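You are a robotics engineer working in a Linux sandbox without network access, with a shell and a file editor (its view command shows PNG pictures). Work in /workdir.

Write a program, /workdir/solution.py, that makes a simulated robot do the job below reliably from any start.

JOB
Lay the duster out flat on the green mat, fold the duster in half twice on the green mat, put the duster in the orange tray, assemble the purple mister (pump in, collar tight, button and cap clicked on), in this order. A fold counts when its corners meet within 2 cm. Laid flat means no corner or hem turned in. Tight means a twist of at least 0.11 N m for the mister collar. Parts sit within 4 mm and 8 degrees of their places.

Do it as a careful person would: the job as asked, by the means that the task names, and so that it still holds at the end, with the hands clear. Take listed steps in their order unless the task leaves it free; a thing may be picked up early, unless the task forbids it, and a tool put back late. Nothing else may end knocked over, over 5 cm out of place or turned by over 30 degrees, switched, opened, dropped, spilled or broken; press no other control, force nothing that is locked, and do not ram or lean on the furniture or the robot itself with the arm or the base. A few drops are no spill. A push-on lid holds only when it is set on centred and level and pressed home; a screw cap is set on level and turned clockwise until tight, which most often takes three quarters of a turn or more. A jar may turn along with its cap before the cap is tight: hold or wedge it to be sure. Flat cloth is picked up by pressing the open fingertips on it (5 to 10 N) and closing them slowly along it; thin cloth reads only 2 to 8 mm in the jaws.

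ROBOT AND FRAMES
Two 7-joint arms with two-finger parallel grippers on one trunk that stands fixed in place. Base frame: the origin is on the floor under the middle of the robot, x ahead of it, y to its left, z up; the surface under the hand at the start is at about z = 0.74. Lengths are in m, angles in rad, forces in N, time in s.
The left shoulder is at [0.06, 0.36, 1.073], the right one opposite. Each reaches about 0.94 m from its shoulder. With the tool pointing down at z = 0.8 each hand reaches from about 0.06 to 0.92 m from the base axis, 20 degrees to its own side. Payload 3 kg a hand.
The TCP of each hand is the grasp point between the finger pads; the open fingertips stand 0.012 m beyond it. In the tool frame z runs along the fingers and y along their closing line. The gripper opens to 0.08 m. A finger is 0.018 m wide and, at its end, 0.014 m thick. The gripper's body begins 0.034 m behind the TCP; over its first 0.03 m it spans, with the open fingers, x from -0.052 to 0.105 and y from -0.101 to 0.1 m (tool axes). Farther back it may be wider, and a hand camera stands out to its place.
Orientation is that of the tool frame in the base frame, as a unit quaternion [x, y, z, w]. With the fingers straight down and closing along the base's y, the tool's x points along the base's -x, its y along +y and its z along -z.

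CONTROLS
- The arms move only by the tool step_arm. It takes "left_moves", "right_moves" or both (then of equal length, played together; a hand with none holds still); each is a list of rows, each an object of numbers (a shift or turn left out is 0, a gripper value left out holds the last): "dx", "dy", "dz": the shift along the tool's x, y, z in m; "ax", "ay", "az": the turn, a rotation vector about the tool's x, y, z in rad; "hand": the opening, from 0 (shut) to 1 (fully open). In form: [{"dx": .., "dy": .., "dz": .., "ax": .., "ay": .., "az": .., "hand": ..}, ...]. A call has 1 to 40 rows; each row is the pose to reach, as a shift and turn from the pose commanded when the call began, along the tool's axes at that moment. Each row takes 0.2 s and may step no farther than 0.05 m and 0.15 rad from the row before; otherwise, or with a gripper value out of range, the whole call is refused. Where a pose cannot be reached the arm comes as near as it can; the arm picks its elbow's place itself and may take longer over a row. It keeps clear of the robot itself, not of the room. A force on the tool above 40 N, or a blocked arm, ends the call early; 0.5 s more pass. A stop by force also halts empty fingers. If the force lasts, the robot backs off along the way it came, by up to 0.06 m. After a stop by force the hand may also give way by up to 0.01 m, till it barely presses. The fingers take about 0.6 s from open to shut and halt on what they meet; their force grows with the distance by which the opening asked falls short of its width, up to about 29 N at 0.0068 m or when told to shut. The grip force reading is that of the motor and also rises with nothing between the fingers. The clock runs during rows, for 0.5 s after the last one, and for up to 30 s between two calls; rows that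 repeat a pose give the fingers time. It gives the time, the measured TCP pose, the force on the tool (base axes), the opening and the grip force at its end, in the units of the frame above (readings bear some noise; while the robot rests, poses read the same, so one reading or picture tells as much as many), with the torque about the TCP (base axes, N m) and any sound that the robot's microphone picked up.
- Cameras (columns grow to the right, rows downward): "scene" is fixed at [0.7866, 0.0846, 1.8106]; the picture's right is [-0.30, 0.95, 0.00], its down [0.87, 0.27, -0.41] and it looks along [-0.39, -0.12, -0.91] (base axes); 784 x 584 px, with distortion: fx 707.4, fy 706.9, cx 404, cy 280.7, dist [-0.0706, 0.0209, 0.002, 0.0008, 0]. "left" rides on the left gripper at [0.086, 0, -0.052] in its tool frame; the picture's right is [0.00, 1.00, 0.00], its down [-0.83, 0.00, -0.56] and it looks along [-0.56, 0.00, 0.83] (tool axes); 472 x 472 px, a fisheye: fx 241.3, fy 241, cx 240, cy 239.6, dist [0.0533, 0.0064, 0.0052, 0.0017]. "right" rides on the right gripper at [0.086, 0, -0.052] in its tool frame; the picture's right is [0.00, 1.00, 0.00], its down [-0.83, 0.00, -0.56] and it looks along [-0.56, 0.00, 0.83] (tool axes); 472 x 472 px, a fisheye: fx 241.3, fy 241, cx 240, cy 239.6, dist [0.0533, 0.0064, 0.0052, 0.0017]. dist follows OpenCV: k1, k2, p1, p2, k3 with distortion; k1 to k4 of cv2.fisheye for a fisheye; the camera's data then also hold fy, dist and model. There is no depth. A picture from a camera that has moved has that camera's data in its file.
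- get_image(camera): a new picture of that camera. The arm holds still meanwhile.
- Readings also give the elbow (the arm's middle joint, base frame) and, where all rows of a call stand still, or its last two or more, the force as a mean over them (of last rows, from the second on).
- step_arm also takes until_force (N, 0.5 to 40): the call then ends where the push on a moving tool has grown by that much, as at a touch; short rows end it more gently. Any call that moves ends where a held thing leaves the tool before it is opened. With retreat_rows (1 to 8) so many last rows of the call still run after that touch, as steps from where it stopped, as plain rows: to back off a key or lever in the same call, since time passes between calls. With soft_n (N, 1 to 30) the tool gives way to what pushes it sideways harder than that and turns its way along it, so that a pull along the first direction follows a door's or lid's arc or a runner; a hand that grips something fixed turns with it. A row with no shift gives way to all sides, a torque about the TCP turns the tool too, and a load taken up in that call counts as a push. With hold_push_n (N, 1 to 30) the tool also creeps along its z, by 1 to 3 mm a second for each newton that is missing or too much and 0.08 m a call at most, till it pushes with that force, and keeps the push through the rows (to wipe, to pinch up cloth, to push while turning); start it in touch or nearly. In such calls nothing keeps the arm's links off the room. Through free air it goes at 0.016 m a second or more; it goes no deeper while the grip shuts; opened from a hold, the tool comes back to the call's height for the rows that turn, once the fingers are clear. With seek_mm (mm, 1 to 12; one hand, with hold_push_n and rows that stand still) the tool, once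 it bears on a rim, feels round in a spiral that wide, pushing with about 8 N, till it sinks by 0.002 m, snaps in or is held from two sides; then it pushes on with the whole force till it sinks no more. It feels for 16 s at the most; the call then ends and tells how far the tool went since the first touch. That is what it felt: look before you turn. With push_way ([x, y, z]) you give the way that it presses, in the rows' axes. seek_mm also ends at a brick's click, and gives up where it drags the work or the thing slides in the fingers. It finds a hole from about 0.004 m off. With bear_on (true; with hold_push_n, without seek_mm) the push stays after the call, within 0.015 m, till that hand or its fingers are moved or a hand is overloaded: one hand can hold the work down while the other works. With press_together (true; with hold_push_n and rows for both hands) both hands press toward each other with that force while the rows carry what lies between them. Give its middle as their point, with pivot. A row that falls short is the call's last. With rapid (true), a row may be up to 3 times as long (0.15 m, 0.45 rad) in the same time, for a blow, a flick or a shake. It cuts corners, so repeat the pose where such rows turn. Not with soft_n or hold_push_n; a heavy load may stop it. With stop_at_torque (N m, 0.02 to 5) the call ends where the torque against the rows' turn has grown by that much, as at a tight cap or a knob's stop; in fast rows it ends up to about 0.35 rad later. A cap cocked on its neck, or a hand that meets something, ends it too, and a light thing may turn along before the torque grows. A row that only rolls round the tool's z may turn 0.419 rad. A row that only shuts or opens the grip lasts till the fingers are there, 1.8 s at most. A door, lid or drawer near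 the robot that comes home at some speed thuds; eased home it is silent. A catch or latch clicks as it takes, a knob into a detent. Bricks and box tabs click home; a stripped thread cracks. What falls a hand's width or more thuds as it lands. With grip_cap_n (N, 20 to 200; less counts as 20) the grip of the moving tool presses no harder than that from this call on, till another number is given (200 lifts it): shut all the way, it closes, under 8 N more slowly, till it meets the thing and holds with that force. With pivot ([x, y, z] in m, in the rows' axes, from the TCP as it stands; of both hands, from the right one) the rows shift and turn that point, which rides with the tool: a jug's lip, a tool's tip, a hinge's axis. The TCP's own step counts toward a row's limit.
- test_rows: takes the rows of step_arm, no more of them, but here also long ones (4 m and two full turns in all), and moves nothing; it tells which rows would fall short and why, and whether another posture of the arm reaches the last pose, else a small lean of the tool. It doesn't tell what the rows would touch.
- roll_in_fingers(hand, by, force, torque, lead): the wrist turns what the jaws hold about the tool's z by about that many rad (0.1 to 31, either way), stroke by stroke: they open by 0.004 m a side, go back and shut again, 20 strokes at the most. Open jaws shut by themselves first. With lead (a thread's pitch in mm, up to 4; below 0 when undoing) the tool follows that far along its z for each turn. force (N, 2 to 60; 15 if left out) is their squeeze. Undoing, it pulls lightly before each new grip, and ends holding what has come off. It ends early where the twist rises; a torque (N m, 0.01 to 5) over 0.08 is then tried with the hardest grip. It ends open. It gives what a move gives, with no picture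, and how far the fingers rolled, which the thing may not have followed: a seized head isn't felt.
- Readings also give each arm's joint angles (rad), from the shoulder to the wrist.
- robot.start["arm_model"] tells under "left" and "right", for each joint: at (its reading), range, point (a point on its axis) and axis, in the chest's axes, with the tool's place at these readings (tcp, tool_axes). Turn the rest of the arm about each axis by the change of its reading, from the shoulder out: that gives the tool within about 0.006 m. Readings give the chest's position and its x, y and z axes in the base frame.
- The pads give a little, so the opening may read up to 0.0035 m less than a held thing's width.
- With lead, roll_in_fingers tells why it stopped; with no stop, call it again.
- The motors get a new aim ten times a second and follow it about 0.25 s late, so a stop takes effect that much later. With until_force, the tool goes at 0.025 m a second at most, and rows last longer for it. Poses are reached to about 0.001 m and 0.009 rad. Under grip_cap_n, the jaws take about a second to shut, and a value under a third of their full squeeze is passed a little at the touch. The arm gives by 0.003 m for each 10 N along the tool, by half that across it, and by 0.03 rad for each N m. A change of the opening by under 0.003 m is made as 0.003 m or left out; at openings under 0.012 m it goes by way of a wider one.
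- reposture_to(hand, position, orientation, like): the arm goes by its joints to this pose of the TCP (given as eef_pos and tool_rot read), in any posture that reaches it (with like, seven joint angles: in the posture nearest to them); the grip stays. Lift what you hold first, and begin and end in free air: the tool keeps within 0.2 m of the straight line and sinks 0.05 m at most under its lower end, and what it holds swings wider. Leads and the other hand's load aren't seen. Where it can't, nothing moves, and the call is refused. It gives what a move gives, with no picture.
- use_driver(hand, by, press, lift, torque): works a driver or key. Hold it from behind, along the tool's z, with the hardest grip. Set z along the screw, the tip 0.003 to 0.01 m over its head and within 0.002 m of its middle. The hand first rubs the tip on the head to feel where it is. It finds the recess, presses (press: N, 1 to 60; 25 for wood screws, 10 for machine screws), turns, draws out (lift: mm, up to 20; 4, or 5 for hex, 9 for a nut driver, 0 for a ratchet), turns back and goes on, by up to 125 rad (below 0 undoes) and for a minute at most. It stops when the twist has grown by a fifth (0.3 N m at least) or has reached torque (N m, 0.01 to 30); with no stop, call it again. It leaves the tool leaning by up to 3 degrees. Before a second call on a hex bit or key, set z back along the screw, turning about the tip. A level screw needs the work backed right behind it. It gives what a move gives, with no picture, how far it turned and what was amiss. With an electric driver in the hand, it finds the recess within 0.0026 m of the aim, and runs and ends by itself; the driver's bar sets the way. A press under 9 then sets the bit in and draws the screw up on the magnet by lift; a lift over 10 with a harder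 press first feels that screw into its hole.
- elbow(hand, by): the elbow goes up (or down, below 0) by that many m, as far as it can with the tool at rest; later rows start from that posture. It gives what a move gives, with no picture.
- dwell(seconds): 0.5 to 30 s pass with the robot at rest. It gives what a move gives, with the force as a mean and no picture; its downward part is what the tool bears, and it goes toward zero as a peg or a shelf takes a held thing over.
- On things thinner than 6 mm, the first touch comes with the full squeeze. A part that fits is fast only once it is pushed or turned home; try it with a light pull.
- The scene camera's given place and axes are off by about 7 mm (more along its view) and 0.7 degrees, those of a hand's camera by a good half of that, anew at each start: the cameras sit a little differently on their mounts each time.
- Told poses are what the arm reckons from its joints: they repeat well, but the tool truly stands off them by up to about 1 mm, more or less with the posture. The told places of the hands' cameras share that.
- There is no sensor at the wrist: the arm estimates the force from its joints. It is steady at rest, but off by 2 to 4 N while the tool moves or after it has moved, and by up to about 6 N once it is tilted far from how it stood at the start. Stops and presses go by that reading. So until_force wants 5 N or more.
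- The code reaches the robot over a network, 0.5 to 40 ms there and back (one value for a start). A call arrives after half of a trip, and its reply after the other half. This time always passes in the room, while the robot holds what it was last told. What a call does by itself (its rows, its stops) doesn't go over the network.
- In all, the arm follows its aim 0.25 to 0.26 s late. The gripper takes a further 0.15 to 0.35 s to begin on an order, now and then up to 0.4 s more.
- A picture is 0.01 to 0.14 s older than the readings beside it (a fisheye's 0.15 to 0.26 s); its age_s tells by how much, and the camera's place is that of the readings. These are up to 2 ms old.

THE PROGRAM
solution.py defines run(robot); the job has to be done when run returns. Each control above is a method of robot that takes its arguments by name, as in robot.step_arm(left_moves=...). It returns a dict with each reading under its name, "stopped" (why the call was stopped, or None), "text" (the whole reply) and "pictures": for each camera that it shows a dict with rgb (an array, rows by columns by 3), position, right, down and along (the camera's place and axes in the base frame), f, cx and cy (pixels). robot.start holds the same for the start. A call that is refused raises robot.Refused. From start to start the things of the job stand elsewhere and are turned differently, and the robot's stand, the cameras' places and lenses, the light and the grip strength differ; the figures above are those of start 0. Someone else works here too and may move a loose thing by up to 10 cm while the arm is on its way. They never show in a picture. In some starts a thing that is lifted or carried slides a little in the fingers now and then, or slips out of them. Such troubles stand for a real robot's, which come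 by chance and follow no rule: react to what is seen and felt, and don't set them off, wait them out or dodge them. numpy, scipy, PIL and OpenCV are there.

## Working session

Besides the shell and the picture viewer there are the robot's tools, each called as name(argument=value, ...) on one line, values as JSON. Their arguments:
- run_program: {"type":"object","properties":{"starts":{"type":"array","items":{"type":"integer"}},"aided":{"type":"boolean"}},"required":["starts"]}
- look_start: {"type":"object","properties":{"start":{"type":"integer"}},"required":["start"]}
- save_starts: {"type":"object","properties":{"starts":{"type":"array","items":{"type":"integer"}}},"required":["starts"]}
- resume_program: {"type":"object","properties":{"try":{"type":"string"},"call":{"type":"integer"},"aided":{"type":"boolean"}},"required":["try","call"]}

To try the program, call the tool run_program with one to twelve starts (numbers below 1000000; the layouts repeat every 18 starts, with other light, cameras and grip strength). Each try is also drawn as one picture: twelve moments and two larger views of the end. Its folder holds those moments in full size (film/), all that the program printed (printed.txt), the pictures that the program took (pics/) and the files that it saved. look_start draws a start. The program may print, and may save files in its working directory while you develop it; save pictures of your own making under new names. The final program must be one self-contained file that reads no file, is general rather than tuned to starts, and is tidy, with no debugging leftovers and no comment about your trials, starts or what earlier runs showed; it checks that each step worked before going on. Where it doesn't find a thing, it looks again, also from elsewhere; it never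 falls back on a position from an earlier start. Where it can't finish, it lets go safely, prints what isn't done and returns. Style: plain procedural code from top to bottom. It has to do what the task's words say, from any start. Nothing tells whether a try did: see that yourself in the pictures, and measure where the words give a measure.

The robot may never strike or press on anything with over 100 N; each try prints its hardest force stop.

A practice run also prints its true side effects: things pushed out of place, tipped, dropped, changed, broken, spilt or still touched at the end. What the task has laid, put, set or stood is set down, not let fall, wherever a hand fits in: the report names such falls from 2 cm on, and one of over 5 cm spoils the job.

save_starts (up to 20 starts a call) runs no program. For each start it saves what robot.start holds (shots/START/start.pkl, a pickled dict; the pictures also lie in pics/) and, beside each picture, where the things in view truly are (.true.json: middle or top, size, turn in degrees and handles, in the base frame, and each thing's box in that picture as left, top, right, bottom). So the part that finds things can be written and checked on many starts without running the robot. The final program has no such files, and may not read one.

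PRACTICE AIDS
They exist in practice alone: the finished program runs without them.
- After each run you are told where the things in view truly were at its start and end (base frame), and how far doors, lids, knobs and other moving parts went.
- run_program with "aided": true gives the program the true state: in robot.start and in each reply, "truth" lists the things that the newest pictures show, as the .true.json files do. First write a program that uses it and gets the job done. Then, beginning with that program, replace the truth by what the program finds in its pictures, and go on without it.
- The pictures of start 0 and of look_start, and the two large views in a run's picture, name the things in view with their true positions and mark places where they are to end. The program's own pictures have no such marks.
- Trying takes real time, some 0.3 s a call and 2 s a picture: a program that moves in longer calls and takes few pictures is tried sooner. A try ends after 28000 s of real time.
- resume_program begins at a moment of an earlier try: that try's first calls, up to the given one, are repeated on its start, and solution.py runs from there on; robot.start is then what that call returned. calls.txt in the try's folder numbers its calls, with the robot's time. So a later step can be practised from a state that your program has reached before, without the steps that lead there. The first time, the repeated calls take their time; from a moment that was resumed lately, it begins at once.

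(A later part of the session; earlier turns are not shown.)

View /workdir/v/a.png

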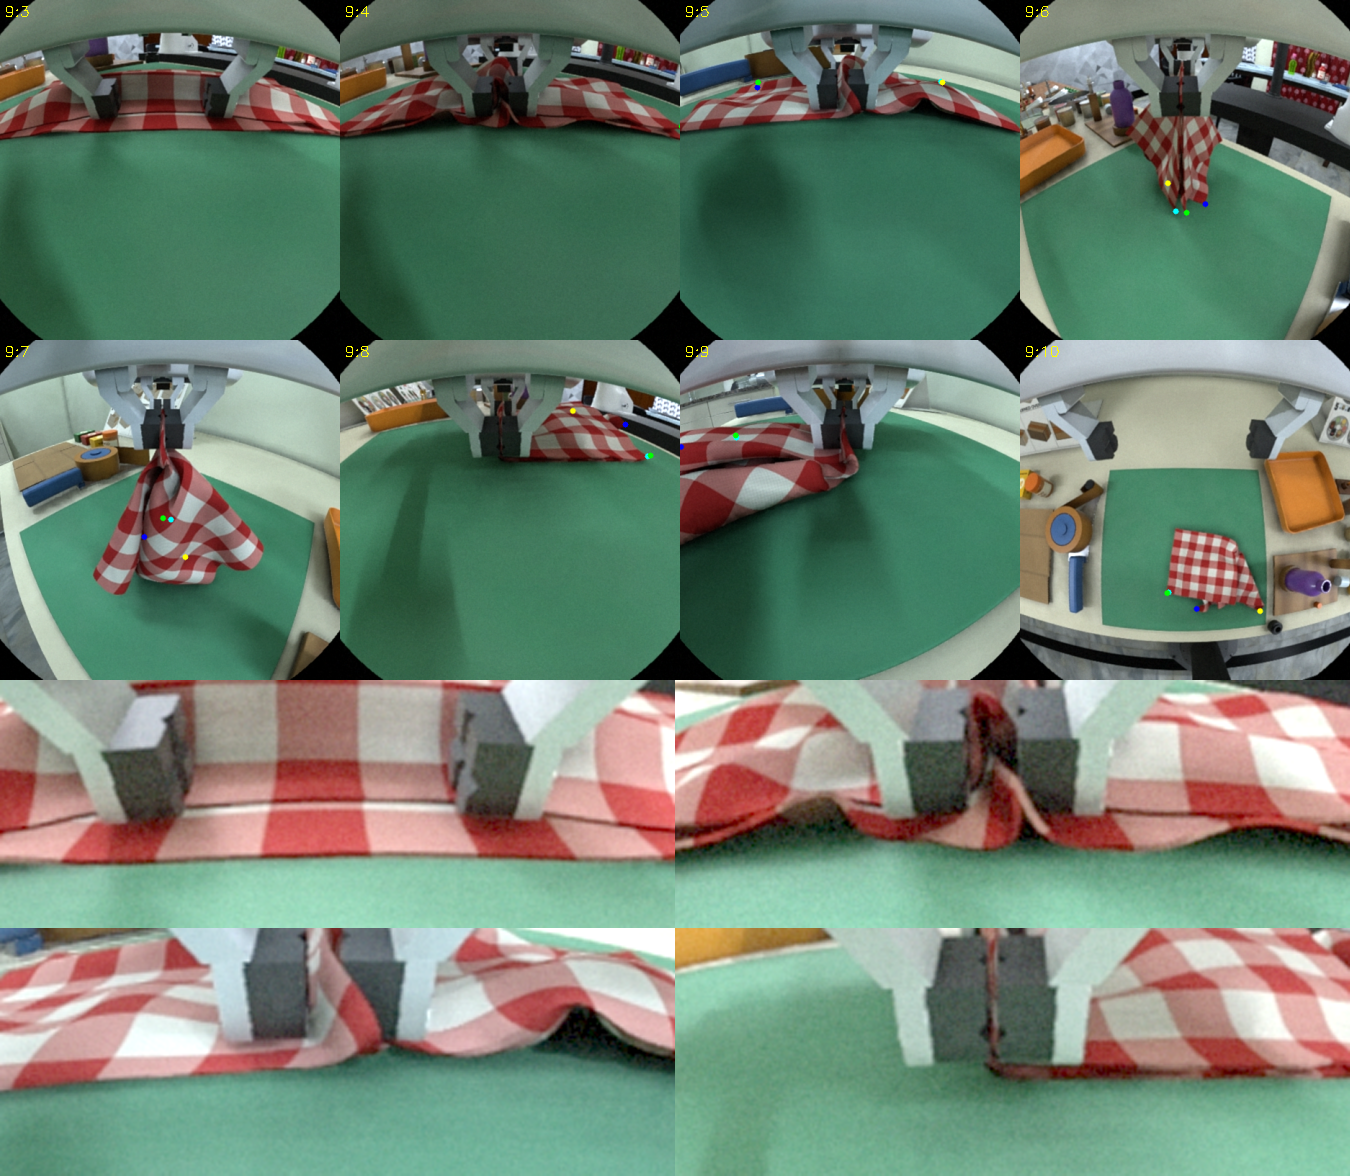

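```bash
cd /workdir; ls src dev; wc -l src/*.py; cat src/50_cloth_move.py
```

```text
dev:
base.py
build.py
cam.py
crop.py
devhead.py
e1.py
e10.py
e11.py
e12.py
e13.py
e14.py
e15.py
e16.py
e17.py
e18.py
e19.py
e2.py
e20.py
e21.py
e22.py
e23.py
e3.py
e30.py
e31.py
e32.py
e33.py
e34.py
e4.py
e5.py
e6.py
e7.py
e8.py
e9.py
f2.sh
k1.py
k2.py
k3.py
lg.sh
looks.sh
m1.py
m2.py
m3.py
m4.py
m5.py
m6.py
m7.py
m8.py
mh.py
ml.sh
mont.py
off.py
old50.py
old50b.py
old50c.py
old50d.py
old70.py
ov.py
own.py
raw.py
show.py
side.py
sl.sh
st.py
sumc.py
t1.py
t10.py
t11.py
t12.py
t13.py
t14.py
t15.py
t16.py
t17.py
t18.py
t19.py
t2.py
t20.py
t21.py
t22.py
t23.py
t3.py
t30.py
t4.py
t5.py
t6.py
t7.py
t8.py
t9.py
tell.py
tops.py
x.py

src:
10_motion.py
15_hand.py
20_camera.py
30_mat.py
40_cloth_see.py
50_cloth_move.py
60_mister_see.py
70_mister_move.py
  233 src/10_motion.py
   31 src/15_hand.py
  127 src/20_camera.py
  109 src/30_mat.py
   85 src/40_cloth_see.py
  485 src/50_cloth_move.py
  239 src/60_mister_see.py
  466 src/70_mister_move.py
 1775 total
# ---------------------------------------------------------------- handling the duster

DUSTER = 0.30                   # its side
WIDE = 0.056                    # the opening for a pinch that can be smoothed out again
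HEM_INSET, END_INSET = 0.042, 0.02
FLAP = 0.045                    # so much of a pinched hem hangs below the fingertips
TOUCH = MAT_TOP + TIP + 0.002   # the TCP's height with the fingertips on one layer
LIGHT = (0.002, 0.0, -0.002, -0.003)
FIRM = (-0.002, -0.003, -0.0035)
CLUTTER = 0.803                 # beside the mat the hands stay above this height


def at_mat(x, y):
    mat = now["mat"]
    return mat[:2] + x * heading(mat[2]) + y * heading(mat[2] + np.pi / 2)


def is_clear(q):
    """Whether the hand's body keeps off the bottle and above what stands beside the mat."""
    points = body_points(q)
    beside = np.abs((points[:, :2] - now["mat"][:2]) @ heading(now["mat"][2] + np.pi / 2)) > now["mat"][3] + 0.006
    near = np.linalg.norm(points[:, :2] - now["bottle"][:2], axis=1) < 0.036
    return not ((beside & (points[:, 2] < CLUTTER)) | (near & (points[:, 2] < 0.885))).any()


def reachable(hand, q):
    """The pose, leaning as far as the arm needs, and raised so that the hand's body clears the mat."""
    q = leaned_to_reach(hand, q)
    return shifted(q, [0, 0, max(0.0, MAT_TOP + 0.012 - body_points(q)[:, 2].min())])


def pinch_pose(hand, xy, yaws, pitches=(0.1, 0.0, 0.22, -0.12, -0.25)):
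    """The first pose with one of these yaws and pitches in which the hand can pinch at xy; None if there is none."""
    for yaw in yaws:
        for pitch in pitches:
            q = unwound(hand, pose(xy, TOUCH + 0.007 * max(0.0, abs(pitch) - 0.1), yaw, pitch))
            if can_reach(hand, q) and is_clear(q):
                return q
    return None


def corner_pose(hand, tip, along, inward, insets=(END_INSET, HEM_INSET)):
    """The pose on a corner with the fingers closing across its hem; along leads from the tip along that hem."""
    return pinch_pose(hand, tip + insets[0] * along + insets[1] * inward, bearing(along) + np.array([0.0, 0.12, -0.12, 0.24, -0.24]))


def holding(hands, least=0.0011):
    return all(least < opening(hand) < 0.02 for hand in hands)


def press_along(poses, step, widths=None):
    """Fingertips on cloth meet brief jolts; the move is taken up again after them."""
    for _ in range(3):
        if not follow({hand: [q] for hand, q in poses.items()}, step, 0.14, widths, rest=1):
            break


def close_on(poses, heights, width, least=0.0017):
    """Press the open fingertips on the cloth and close them, at each of these heights in turn till all hands have cloth."""
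    empty = list(poses)
    for number, height in enumerate(heights):
        if number:
            set_jaws(dict.fromkeys(empty, width))
        for _ in range(4):
            if max(map(opening, empty)) > 0.014:
                press_along({hand: shifted(poses[hand], [0, 0, height]) for hand in empty if opening(hand) > 0.014}, 0.005)
            if not set_jaws(dict.fromkeys(empty, 0.0))["stopped"]:
                break
        log("PINCH", height, [(hand, float(tool(hand)[2].round(4)), opening(hand), now[hand + "_force"][2]) for hand in empty])  #dev
        empty = [hand for hand in poses if not holding([hand], least)]
        if not empty:
            break
    return holding(poses)


def pinch(poses, heights=FIRM, width=WIDE):
    if any(q is None for q in poses.values()):
        log("MISS no pinch pose", poses)  #dev
        return False
    if travel({hand: shifted(q, [0, 0, 0.04]) for hand, q in poses.items()}, widths=dict.fromkeys(poses, width), rest=1):
        return False
    follow({hand: [shifted(q, [0, 0, 0.012])] for hand, q in poses.items()}, 0.03, 0.14)
    return close_on(poses, heights, width)


def lift(hands, by=0.08):
    return follow({hand: [leaned_to_reach(hand, shifted(tool(hand), [0, 0, by]))] for hand in hands}, 0.04, 0.14)


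def let_go(hands, width=0.04):
    """Open and rise. Shutting and opening once more frees cloth that clings to a pad."""
    set_jaws(dict.fromkeys(hands, width))
    lift(hands)
    set_jaws(dict.fromkeys(hands, 0.0))
    set_jaws(dict.fromkeys(hands, width))


def look_at_duster():
    travel({"right": parking("right")})
    return cloth_view(look_from("left", view_pose("left", now["mat"][:2], 1.14, 0.0, 0.4)))


def hanging_shape(shots, top):
    """The points under the hand at which all the pictures show the duster."""
    line = np.arange(-0.15, 0.15, 0.004)
    points = np.stack(np.meshgrid(top[0] + line, top[1] + line, top[2] - np.arange(0.1, 0.42, 0.004), indexing="ij"), -1)
    votes, empty = 0, False
    for shot in shots:
        red, blue, _ = tints(shot["rgb"])
        woven = grown(closed(opened((red > 0.3) & (blue > -0.2) & (blue < 0.25), 1), 13), 1)
        pixels = project(shot, points)
        seen, hit = in_sight(shot, pixels), sample(woven.astype(np.uint8), pixels) > 0
        votes, empty = votes + (seen & hit), empty | (seen & ~hit)
    labels, count = ndimage.label((votes >= 2) & ~empty, np.ones((3, 3, 3)))
    sizes = np.bincount(labels.ravel())[1:]
    return points[labels == 1 + np.argmax(sizes)] if count and sizes.max() > 300 else None


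def take_any_edge(view, attempt):
    """The left hand pinches the outline: of a heap anywhere, else a little way from a corner."""
    depth = ndimage.distance_transform_edt(view["mask"]) * view["cell"]
    places = cell_places(view)
    middle, ring = places[view["mask"]].mean(0), places[(np.abs(depth - min(0.026, 0.8 * depth.max())) < 0.001) & on_mat(places, 0.015)]
    spots = [tip["at"] + 0.105 * tip[way] for tip in cloth_tips(view) if is_corner(tip) for way in ("ahead", "behind")]
    way = heading((2.2, 1.0, 3.3, 0.2)[attempt % 4])
    spread = cloth_area(view) > 0.4 * DUSTER ** 2
    costs = np.linalg.norm(ring - max(spots, key=lambda spot: spot @ way), axis=1) if spread and spots else -ring @ way
    for spot in ring[np.argsort(costs)[::40]]:
        q = pinch_pose("left", spot, bearing(middle - spot) + np.add.outer([0.0, 0.3, -0.3, 0.7, -0.7, 1.2, -1.2], [0.0, np.pi]).ravel())
        if q is not None:
            return pinch({"left": q}, *((FIRM, 0.045) if spread and attempt else (LIGHT, 0.034)))
    return False


def take_lowest_corner():
    """The left hand hangs the duster up and the right one takes its lowest point, which is a corner."""
    top = leaned_to_reach("left", pose(at_mat(-0.05, 0.0), now["top"], -1.2))
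    move("left", shifted(tool("left"), [0, 0, 0.12]), unwound("left", top), step=0.06)
    if not holding(["left"]):
        return False
    shots = []
    for yaw in (0.6, 2.1, 1.35):
        swing("right", view_pose("right", top[:2], top[2] - 0.23, yaw, -0.75, 0.28))
        set_jaws({"right": FULL_OPEN})
        shots.append(picture("right"))
    shape = hanging_shape(shots, top)
    if shape is None or not holding(["left"]):
        return False
    lowest = shape[:, 2].min()
    tip = shape[shape[:, 2] < lowest + 0.003]
    tip = tip[np.argmin(np.linalg.norm(tip - tip.mean(0), axis=1))]
    grip = shape[(np.abs(shape[:, 2] - lowest - 0.022) < 0.005) & (np.linalg.norm(shape - tip, axis=1) < 0.045)].mean(0)
    log("HANG", top[:3], "lowest", shape[shape[:, 2] < lowest + 0.003].mean(0), "grip", grip, truth("duster"))  #dev
    goal = pose(grip[:2], grip[2], 1.7, now["under"])
    swing("right", shifted(goal, -0.11 * axes(goal)[:, 2] - 0.01 * UP))
    creep("right", shifted(goal, -0.02 * axes(goal)[:, 2] - 0.01 * UP), goal, rest=1)
    set_jaws({"right": 0.0})
    log("TAKEN", opening("left"), opening("right"), truth("duster"))  #dev
    return holding(HANDS)


def held_pair(middle, way, z, span, pitches=(0.0, 0.0)):
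    """The two hands' poses, side by side and facing this way, with their cameras outward."""
    return {hand: reachable(hand, pose(middle + SIDE[hand] * span / 2 * heading(way + np.pi / 2), z, way - SIDE[hand] * np.pi / 2, pitch))
            for hand, pitch in zip(HANDS, pitches)}


def move_pair(steps, *limits, hands=HANDS, **options):
    return follow({hand: [unwound(hand, step[hand]) for step in steps] for hand in hands}, *limits, **options)


def hands_apart():
    return float(np.linalg.norm(tool("left")[:3] - tool("right")[:3]))


def laying_arc(start, end, high, low):
    """Places and heights along which hanging cloth is drawn onto a top, its lower end first and always a little taut."""
    return [(start + (end - start) * share, low + (high - low) * (1 - share ** 1.5)) for share in np.linspace(0.0, 1.0, 12)]


def hang_up(there):
    """Both hands lift the duster clear of the mat and bring it to these poses. Tells whether they still hold it."""
    here, there = {hand: tool(hand) for hand in HANDS}, {hand: unwound(hand, there[hand]) for hand in HANDS}
    lines = [(poses["left"] - poses["right"])[:2] for poses in (here, there)]
    ready = []
    for share in np.linspace(0.1, 1.0, 6):
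        between = {hand: here[hand] + share * (there[hand] - here[hand]) for hand in HANDS}
        middle = (between["left"] + between["right"])[:2] / 2
        span = np.linalg.norm(lines, axis=1) @ [1 - share, share]
        half = span / 2 * heading(bearing(lines[0]) + share * wrap(bearing(lines[1]) - bearing(lines[0])))
        ready.append({hand: reachable(hand, np.r_[middle + SIDE[hand] * half, there[hand][2] + 0.05, between[hand][3:]]) for hand in HANDS})
    stop = move_pair(ready + [there], 0.05, 0.2, rest=2)
    log("READY", stop, opening("left"), opening("right"), truth("duster"))  #dev
    return not stop and holding(HANDS)


def pull_taut(most):
    """The hands move apart till the cloth pulls. Returns the span at which it is just slack."""
    half = (tool("left") - tool("right"))[:3] * max(0.0, most / hands_apart() - 1) / 2
    before = hands_apart()  #dev
    follow({hand: [shifted(tool(hand), SIDE[hand] * half)] for hand in HANDS}, 0.003, 0.14, until_force=5)
    log("TAUT", round(before, 4), round(hands_apart(), 4), now["left_force"], now["right_force"], opening("left"), opening("right"))  #dev
    return hands_apart() - 0.005


def lay_down(arc):
    """Both hands follow the arc. Tells whether they still hold the duster."""
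    stop = move_pair(arc, 0.045, 0.14)
    log("LAID", stop, opening("left"), opening("right"), now["left_force"], now["right_force"], truth("duster"))  #dev
    if now.get("peek"): picture("left"); picture("right")  #dev
    return not stop and holding(HANDS)


def put_hem_down(hands, forward):
    """The hem hangs from the pinch as a flap; drawing back on the way down lays it out ahead."""
    steps = ((0.003, 0.017), (0.02, 0.027), (0.04, 0.037))
    follow({hand: [shifted(tool(hand), np.r_[-back * forward, -down]) for back, down in steps] for hand in hands}, 0.012, 0.14)
    let_go(hands, 0.03)


def tug(corners):
    """Shut fingertips press on the very corners and draw them along the mat; corners gives each hand's pose and shift."""
    poses = {hand: q for hand, (q, _) in corners.items()}
    if travel({hand: shifted(q, [0, 0, 0.03]) for hand, q in poses.items()}, 0.9, dict.fromkeys(poses, 0.0), rest=1):
        return
    follow({hand: [shifted(q, [0, 0, 0.01])] for hand, q in poses.items()}, 0.03, 0.14)
    press_along({hand: shifted(q, [0, 0, -0.001]) for hand, q in poses.items()}, 0.005)
    press_along({hand: shifted(q, np.r_[by, -0.001]) for hand, (q, by) in corners.items()}, 0.01)
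    log("TUGGED", {h: c[1].round(3) for h, c in corners.items()}, [now[h + "_force"] for h in corners], truth("duster"))  #dev
    lift(list(poses))


def slack_places(view, drawn):
    """The hem that was drawn this way is slack. Returns for each hand a pose on its corner and the way that this has to go or,
    with the corners in their places, the same for the spot where a hem bows in the most. Returns also how much is amiss."""
    edges = cloth_edges(view, 4)
    if len(edges) < 4:
        return {}, np.inf
    number = int(np.argmax([np.cos(edge["inward"] - drawn) for edge in edges]))
    smooth, _, slack, _ = edges[number:] + edges[:number]
    if min(edge["length"] for edge in edges) < DUSTER - 0.1 or abs(smooth["length"] - DUSTER) > 0.014 or not all(map(is_corner, smooth["tips"])):
        return {}, np.inf
    out, middle = heading(smooth["inward"]), (smooth["tips"][0]["at"] + smooth["tips"][1]["at"]) / 2
    places, amiss = {}, 0.0
    for tip, side in zip(slack["tips"], (-1, 1)):
        aside = heading(smooth["inward"] + side * np.pi / 2)
        hand, need = "left" if aside[1] > 0 else "right", middle + DUSTER * out + DUSTER / 2 * aside - tip["at"]
        places[hand] = (corner_pose(hand, tip["end"], -aside, -out, (0.009, 0.011)), need + 0.004 * (out + aside))
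        amiss = max(amiss, need @ out, need @ aside, 0.5 * np.linalg.norm(need))
    if amiss < 0.009:
        bows = [((edge["tips"][0]["edge"] - edge["tips"][0]["at"]) @ heading(edge["inward"]), edge) for edge in edges]
        bow, edge = max(bows, key=lambda one: one[0].max())
        spot, inward, amiss = edge["tips"][0]["edge"][np.argmax(bow)], heading(edge["inward"]), bow.max()
        hand = "left" if spot[1] > now["mat"][1] - 0.05 else "right"
        yaws = edge["inward"] + np.array([1, -1]) * np.pi / 2
        places = {hand: (pinch_pose(hand, spot + 0.011 * inward, yaws), -(amiss + 0.004) * inward)}
    return (places, amiss) if amiss > 0.008 and all(q is not None for q, _ in places.values()) else ({}, np.inf)


def give_up_grips():
    """Lower whatever the hands hold onto the middle of the mat, and let go."""
    set_jaws({hand: 0.0 if opening(hand) < 0.02 else opening(hand) for hand in HANDS}, 3)
    hand = "left" if holding(["left"]) else "right"
    other = "left" if hand == "right" else "right"
    let_go([other])
    if holding([hand]):
        travel({other: parking(other)}, 1.08)
        steps = [pose(at_mat(x, 0.0), z, -SIDE[hand] * 1.2) for x, z in ((0.06, 1.17), (0.04, 1.0), (-0.06, 0.78))]
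        move(hand, raised(hand, tool(hand), 1.12), *[unwound(hand, reachable(hand, q)) for q in steps], step=0.05)
    let_go([hand])


def take_second_corner():
    """Laid down by both hands, the duster is a triangle. Its tip is the corner next to the right hand's."""
    taut, way = np.clip(hands_apart(), 0.22, 0.4), 0.12
    span = min(taut, 0.29)
    end = at_mat(-0.125, -0.115) + span / 2 * heading(way + np.pi / 2)
    move_pair([held_pair(end + 0.12 * heading(way), way, 1.15, taut)], 0.05, 0.2, rest=2)
    arc = [held_pair(middle, way, z, span) for middle, z in laying_arc(end + 0.28 * heading(way), end, 1.01, 0.8)]
    if not hang_up(arc[0]) or not lay_down(arc[1:]):
        return False
    set_jaws({"left": 0.04})
    aside = shifted(pose(at_mat(-0.135, -0.125), 0.815, np.pi / 2), [0, 0, 0, 0, 0.1, -0.35])
    creep("left", shifted(tool("left"), [0.03, 0, 0.1]), step=0.04)
    swing("right", aside)
    view = cloth_view(look_from("left", view_pose("left", at_mat(0.01, 0.1), 1.14, -0.3, 0.4)))
    tips = [] if view is None else [tip for tip in cloth_tips(view) if is_corner(tip, 2.0)]
    tips = [tip for tip in tips if 0.17 < np.linalg.norm(tip["at"] - aside[:2]) < 0.32 and tip["behind"] @ unit(aside[:2] - tip["at"]) > 0.8]
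    log("APEX", now["npic"], [(t["at"] - now["mat"][:2], t["angle"], np.linalg.norm(t["at"] - aside[:2])) for t in tips], truth("duster"))  #dev
    if not tips:
        return False
    tip = min(tips, key=lambda tip: bearing(tip["at"] - aside[:2]))
    inward = heading(bearing(tip["behind"]) - np.pi / 2)
    return pinch({"left": corner_pose("left", tip["at"], tip["behind"], inward)})


def hem_grips(view, inward):
    """The two hands' poses on the ends of the hem from which the duster lies this way; None if they can't take it."""
    rim = cloth_rim(view)
    first, last = (np.argmax(rim @ heading(inward + side * 0.75 * np.pi)) for side in (1, -1))
    hem = np.roll(rim, -first, 0)[:(last - first) % len(rim)]
    if np.linalg.norm(rim[last] - rim[first]) < 0.19:
        return None
    hem = hem[len(hem) // 5:-len(hem) // 5]
    along = np.linalg.svd(hem - hem.mean(0), full_matrices=False)[2][0]
    along, inward = along * np.sign(along[1]), along[::-1] * [1, -1]
    inward = inward * np.sign(inward @ (rim.mean(0) - hem.mean(0)))
    line = np.arange(-46, 47) * view["cell"]
    offsets = np.stack(np.meshgrid(line, line, indexing="ij"), -1)
    pads = (np.abs(offsets @ along) < END_INSET - 0.002) & (np.abs(offsets @ inward) < HEM_INSET - 0.002)
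    places = cell_places(view)
    places = places[(cv2.erode(view["mask"].astype(np.uint8), pads.astype(np.uint8)) > 0) & on_mat(places, 0.012)]
    if len(places) < 100:
        return None
    poses = {hand: pinch_pose(hand, places[np.argmax(places @ (SIDE[hand] * along - inward))],
                              bearing(-SIDE[hand] * along) + np.array([0.0, 0.12, -0.12, 0.24, -0.24])) for hand in HANDS}
    log("HEM", round(float(np.linalg.norm(rim[last] - rim[first])), 3), round(bearing(inward), 2), {h: None if q is None else (q[:2] - now["mat"][:2]).round(3) for h, q in poses.items()})  #dev
    if any(q is None for q in poses.values()) or np.linalg.norm((poses["left"] - poses["right"])[:2]) < 0.16:
        return None
    return poses


def spread_out(drawn):
    """The hands hold a hem by its ends. They hang the duster up and draw it this way onto the mat, so that the trailing hem lies smooth."""
    ahead = np.cos(drawn)
    start = at_mat(np.clip(now["mat"][0] - 0.2 * ahead, 0.31, 0.845) - now["mat"][0], 0.02)
    if lift(HANDS, 0.12) or not hang_up(held_pair(start, 0.0, 1.0, max(0.2, hands_apart() - 0.012), (0.1, 0.1))):
        return False
    span = pull_taut(DUSTER - 0.025)
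    if not lay_down([held_pair(middle, 0.0, z, span, (0.1, 0.1)) for middle, z in laying_arc(start, at_mat(0.09 * ahead, 0.02), 1.0, TOUCH + FLAP)]):
        return False
    put_hem_down(HANDS, heading(drawn))
    return True


def is_square(view, sides, slack):
    """Whether the duster lies on the mat with four clean corners and sides of these lengths."""
    edges = cloth_edges(view)
    lengths = np.sort([edge["length"] for edge in edges])
    return (len(edges) == 4 and all(is_corner(edge["tips"][0]) and edge["stray"] < slack + 0.004 for edge in edges)
            and np.abs(lengths - np.repeat(sorted(sides), 2)).max() < slack and on_mat(cloth_rim(view), -0.004).all())


def lay_flat():
    """Returns the view of the flat duster, or None."""
    hangings, passes, tugs, drawn, before = 0, 0, 0, None, np.inf
    while True:
        view = look_at_duster()
        show(view)  #dev
        if view is None or is_square(view, (DUSTER, DUSTER), 0.011):
            return view
        spread = drawn is not None and cloth_area(view) > 0.47 * DUSTER ** 2
        places, amiss = slack_places(view, drawn) if spread and tugs < 4 else ({}, np.inf)
        poses = hem_grips(view, drawn) if spread and passes < 5 else None
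        if places and amiss < 0.75 * before + 0.008:
            tug(places)
            tugs, before, done = tugs + 1, amiss, True
        elif poses:
            passes, tugs, before = passes + 1, 0, np.inf
            if not pinch(poses) and max(map(opening, HANDS)) < 0.02:
                let_go(HANDS, WIDE)
                continue
            drawn = np.pi - drawn
            done = holding(HANDS) and spread_out(drawn)
        elif hangings < now.get("most", 12):
            hangings, passes, tugs, drawn, before = hangings + 1, 0, 0, 0.0, np.inf
            done = take_any_edge(view, hangings - 1) and take_lowest_corner() and take_second_corner() and spread_out(drawn)
        else:
            return None
        if not done:
            log("MISS")  #dev
            give_up_grips()
            drawn = None


def middle_line(view, facing):
    """The middles of the duster's left and right edges, for one who faces this way, and the way from the right one to the left."""
    edges = sorted(cloth_edges(view, 4), key=lambda edge: np.sin(edge["inward"] - facing))
    left, right = (edge_middle(edge) for edge in (edges[0], edges[-1]))
    return left, right, unit(left - right)


def hang_and_lay(middle, way, draw, pitches, layers):
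    """The hands lift the line that they hold till the halves hang together. Facing this way, they lay these down by drawing that way."""
    hang, low = MAT_TOP + TIP + DUSTER / 2 - 0.014, TOUCH + 0.002 * layers + 0.002
    line = (tool("left") - tool("right"))[:2]
    span = np.linalg.norm(line) - 0.004
    if move_pair([held_pair(tool("right")[:2] + line / 2, bearing(line) - np.pi / 2, hang + 0.025, span, pitches)], 0.04, 0.14):
        return False
    if now.get("peek"): log("SLACK", opening("left"), opening("right"), *gaps(bearing(line) - np.pi / 2), truth("duster"))  #dev
    span = pull_taut(span + now.get("pull", 0.024)) + 0.003
    if now.get("peek"): picture("left"); picture("right"); log("HANGS", now["npic"], *gaps(bearing(line) - np.pi / 2), truth("duster"))  #dev
    end = middle + (DUSTER / 4 - 0.022) * heading(draw)
    arc = [held_pair(place, way, z, span, pitches) for place, z in laying_arc(end - 0.165 * heading(draw), end, hang, low)]
    if not hang_up(arc[0]) or not lay_down(arc[1:]):
        return False
    let_go(HANDS, 0.03)
    return True


def fold_once(view):
    left, right, across = middle_line(view, 0.0)
    poses = {"left": pinch_pose("left", left - 0.017 * across, [bearing(-across)]),
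             "right": pinch_pose("right", right + 0.017 * across, [bearing(across)])}
    return pinch(poses, FIRM, 0.045) and hang_and_lay(at_mat(-0.025, -0.005), np.pi / 4, -0.75 * np.pi, (0.1, 0.1), 2)


def fold_again(view):
    """A pinch takes only the layer that it touches. So the left fingertips push the upper layer back from the open edge,
    and rock over onto the strip of the lower one that this lays bare."""
    left, right, across = middle_line(view, -np.pi / 4)
    back = 0.001 * heading(bearing(across) + np.pi / 2)
    pushing = [pinch_pose("left", left + back - inside * across, [bearing(-across)], (pitch,))
               for inside, pitch in ((0.005, 0.3), (0.027, 0.3), (0.022, 0.0), (0.016, -0.3))]
    fold = pinch_pose("right", right + back + 0.015 * across, [bearing(across)], (-0.33,))
    middle = at_mat(np.clip(now["tray"][0][0] - now["mat"][0] - 0.17, -0.03, 0.05), -0.02)
    way = bearing(now["tray"][0] - middle) + np.pi / 4
    if any(q is None for q in pushing + [fold]):
        return False
    if travel({"left": shifted(pushing[0], [0, 0, 0.04]), "right": shifted(fold, np.r_[-0.08 * across, 0.05])}, widths=dict.fromkeys(HANDS, 0.05), rest=1):
        return False
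    creep("left", shifted(pushing[0], [0, 0, 0.012]))
    follow({"left": [shifted(q, [0, 0, -0.001]) for q in pushing]}, 0.005, 0.1)
    if now.get("peek"): picture("left"); log("PUSH", now["npic"], tool("left"), pushing[-1], now["left_force"], truth("duster"))  #dev
    creep("right", shifted(fold, [0, 0, 0.02]), shifted(fold, [0, 0, 0.012]))
    if not close_on({"left": shifted(tool("left"), [0, 0, -0.001]), "right": shifted(fold, [0, 0, -0.001])}, FIRM, 0.05):
        return False
    if now.get("peek"): picture("left"); picture("right"); log("NECK", now["npic"], truth("duster"))  #dev
    return hang_and_lay(middle, way, way, (-0.3, -0.33), 4)


# ---------------------------------------------------------------- the tray

TRAY_SIDE, TRAY_RIM, TRAY_FLOOR = 0.21, 0.775, 0.744


def look_for_tray():
    """The tray's middle and turn, or None."""
    spots = [at_mat(0.12, -0.3), at_mat(0.0, -0.5), at_mat(0.15, -0.55), at_mat(0.1, 0.0)]
    for _ in range(6):
        spot = spots.pop(0) if spots else None
        if spot is None:
            break
        view = top_view(look_from("right", view_pose("right", spot, 1.15, 0.0, 0.28, 0.07)), spot, 0.4, TRAY_RIM, 0.002)
        red, blue, _ = tints(view["rgb"])
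        for patch in patches(opened((red > 0.28) & (blue < -0.55) & view["seen"], 4), 1500)[:1]:
            box = to_world(view, cv2.boxPoints(cv2.minAreaRect(outline(patch))))
            log("TRAYBOX", now["npic"], box.mean(0), np.linalg.norm(box - np.roll(box, 1, 0), axis=1), truth("duster tray"))  #dev
            if np.abs(np.linalg.norm(box - np.roll(box, 1, 0), axis=1) - TRAY_SIDE).max() < 0.014:
                return box.mean(0), wrap(4 * bearing(box[1] - box[0])) / 4
            spots.insert(0, box.mean(0))
    return None


def off_tray(points):
    """How far outside the tray's rim these points lie."""
    middle, turn = now["tray"]
    return np.maximum(*(np.abs((points[..., :2] - middle) @ heading(turn + side)) for side in (0.0, np.pi / 2))) - TRAY_SIDE / 2


def draw_into_tray(view):
    """Hung from one hand, the folded duster would collapse. So the right hand takes the corner where all layers join,
    and draws the duster low over the tray's rim and on to its far corner."""
    middle, turn = now["tray"]
    tips = [edge["tips"][0] for edge in cloth_edges(view, 4)]
    tip = min(tips, key=lambda tip: np.linalg.norm(tip["at"] - middle))
    inward = bearing(np.mean([one["at"] for one in tips], 0) - tip["at"])
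    q = pinch_pose("right", tip["end"] + 0.017 * heading(inward), [inward], (0.0, 0.1, 0.2))
    travel({"left": parking("left")})
    if not pinch({"right": q}, FIRM, 0.066):
        return False
    if now.get("peek"): picture("right")  #dev
    way = bearing(middle - q[:2])
    diagonal = way - wrap(4 * (way - turn - np.pi / 4)) / 4
    bend, end = middle - 0.05 * heading(way), middle + 0.088 * heading((way + 3 * diagonal) / 4)
    line = np.r_[np.linspace(q[:2], bend, 14)[1:], np.linspace(bend, end, 8)[1:]]
    line = np.array([place + unit(place - now["bottle"][:2]) * max(0.0, 0.15 - np.linalg.norm(place - now["bottle"][:2])) for place in line])
    heights = np.interp(-off_tray(line), [-0.07, -0.03, 0.035, 0.07], [0.766, 0.798, 0.798, 0.774])
    heights[-7:] = np.minimum.accumulate(heights[-7:])
    steps = [unwound("right", leaned_to_reach("right", pose(place, z, inward))) for place, z in zip(line, heights)]
    while now.get("peek") and len(steps) > 6:  #dev
        stop = creep("right", *steps[:7]); steps = steps[7:]; picture("right"); log("DRAWN", now["npic"], stop, opening("right"), truth("duster"))  #dev
    done = not creep("right", *steps) and holding(["right"])
    let_go(["right"], 0.024)
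    return done
```

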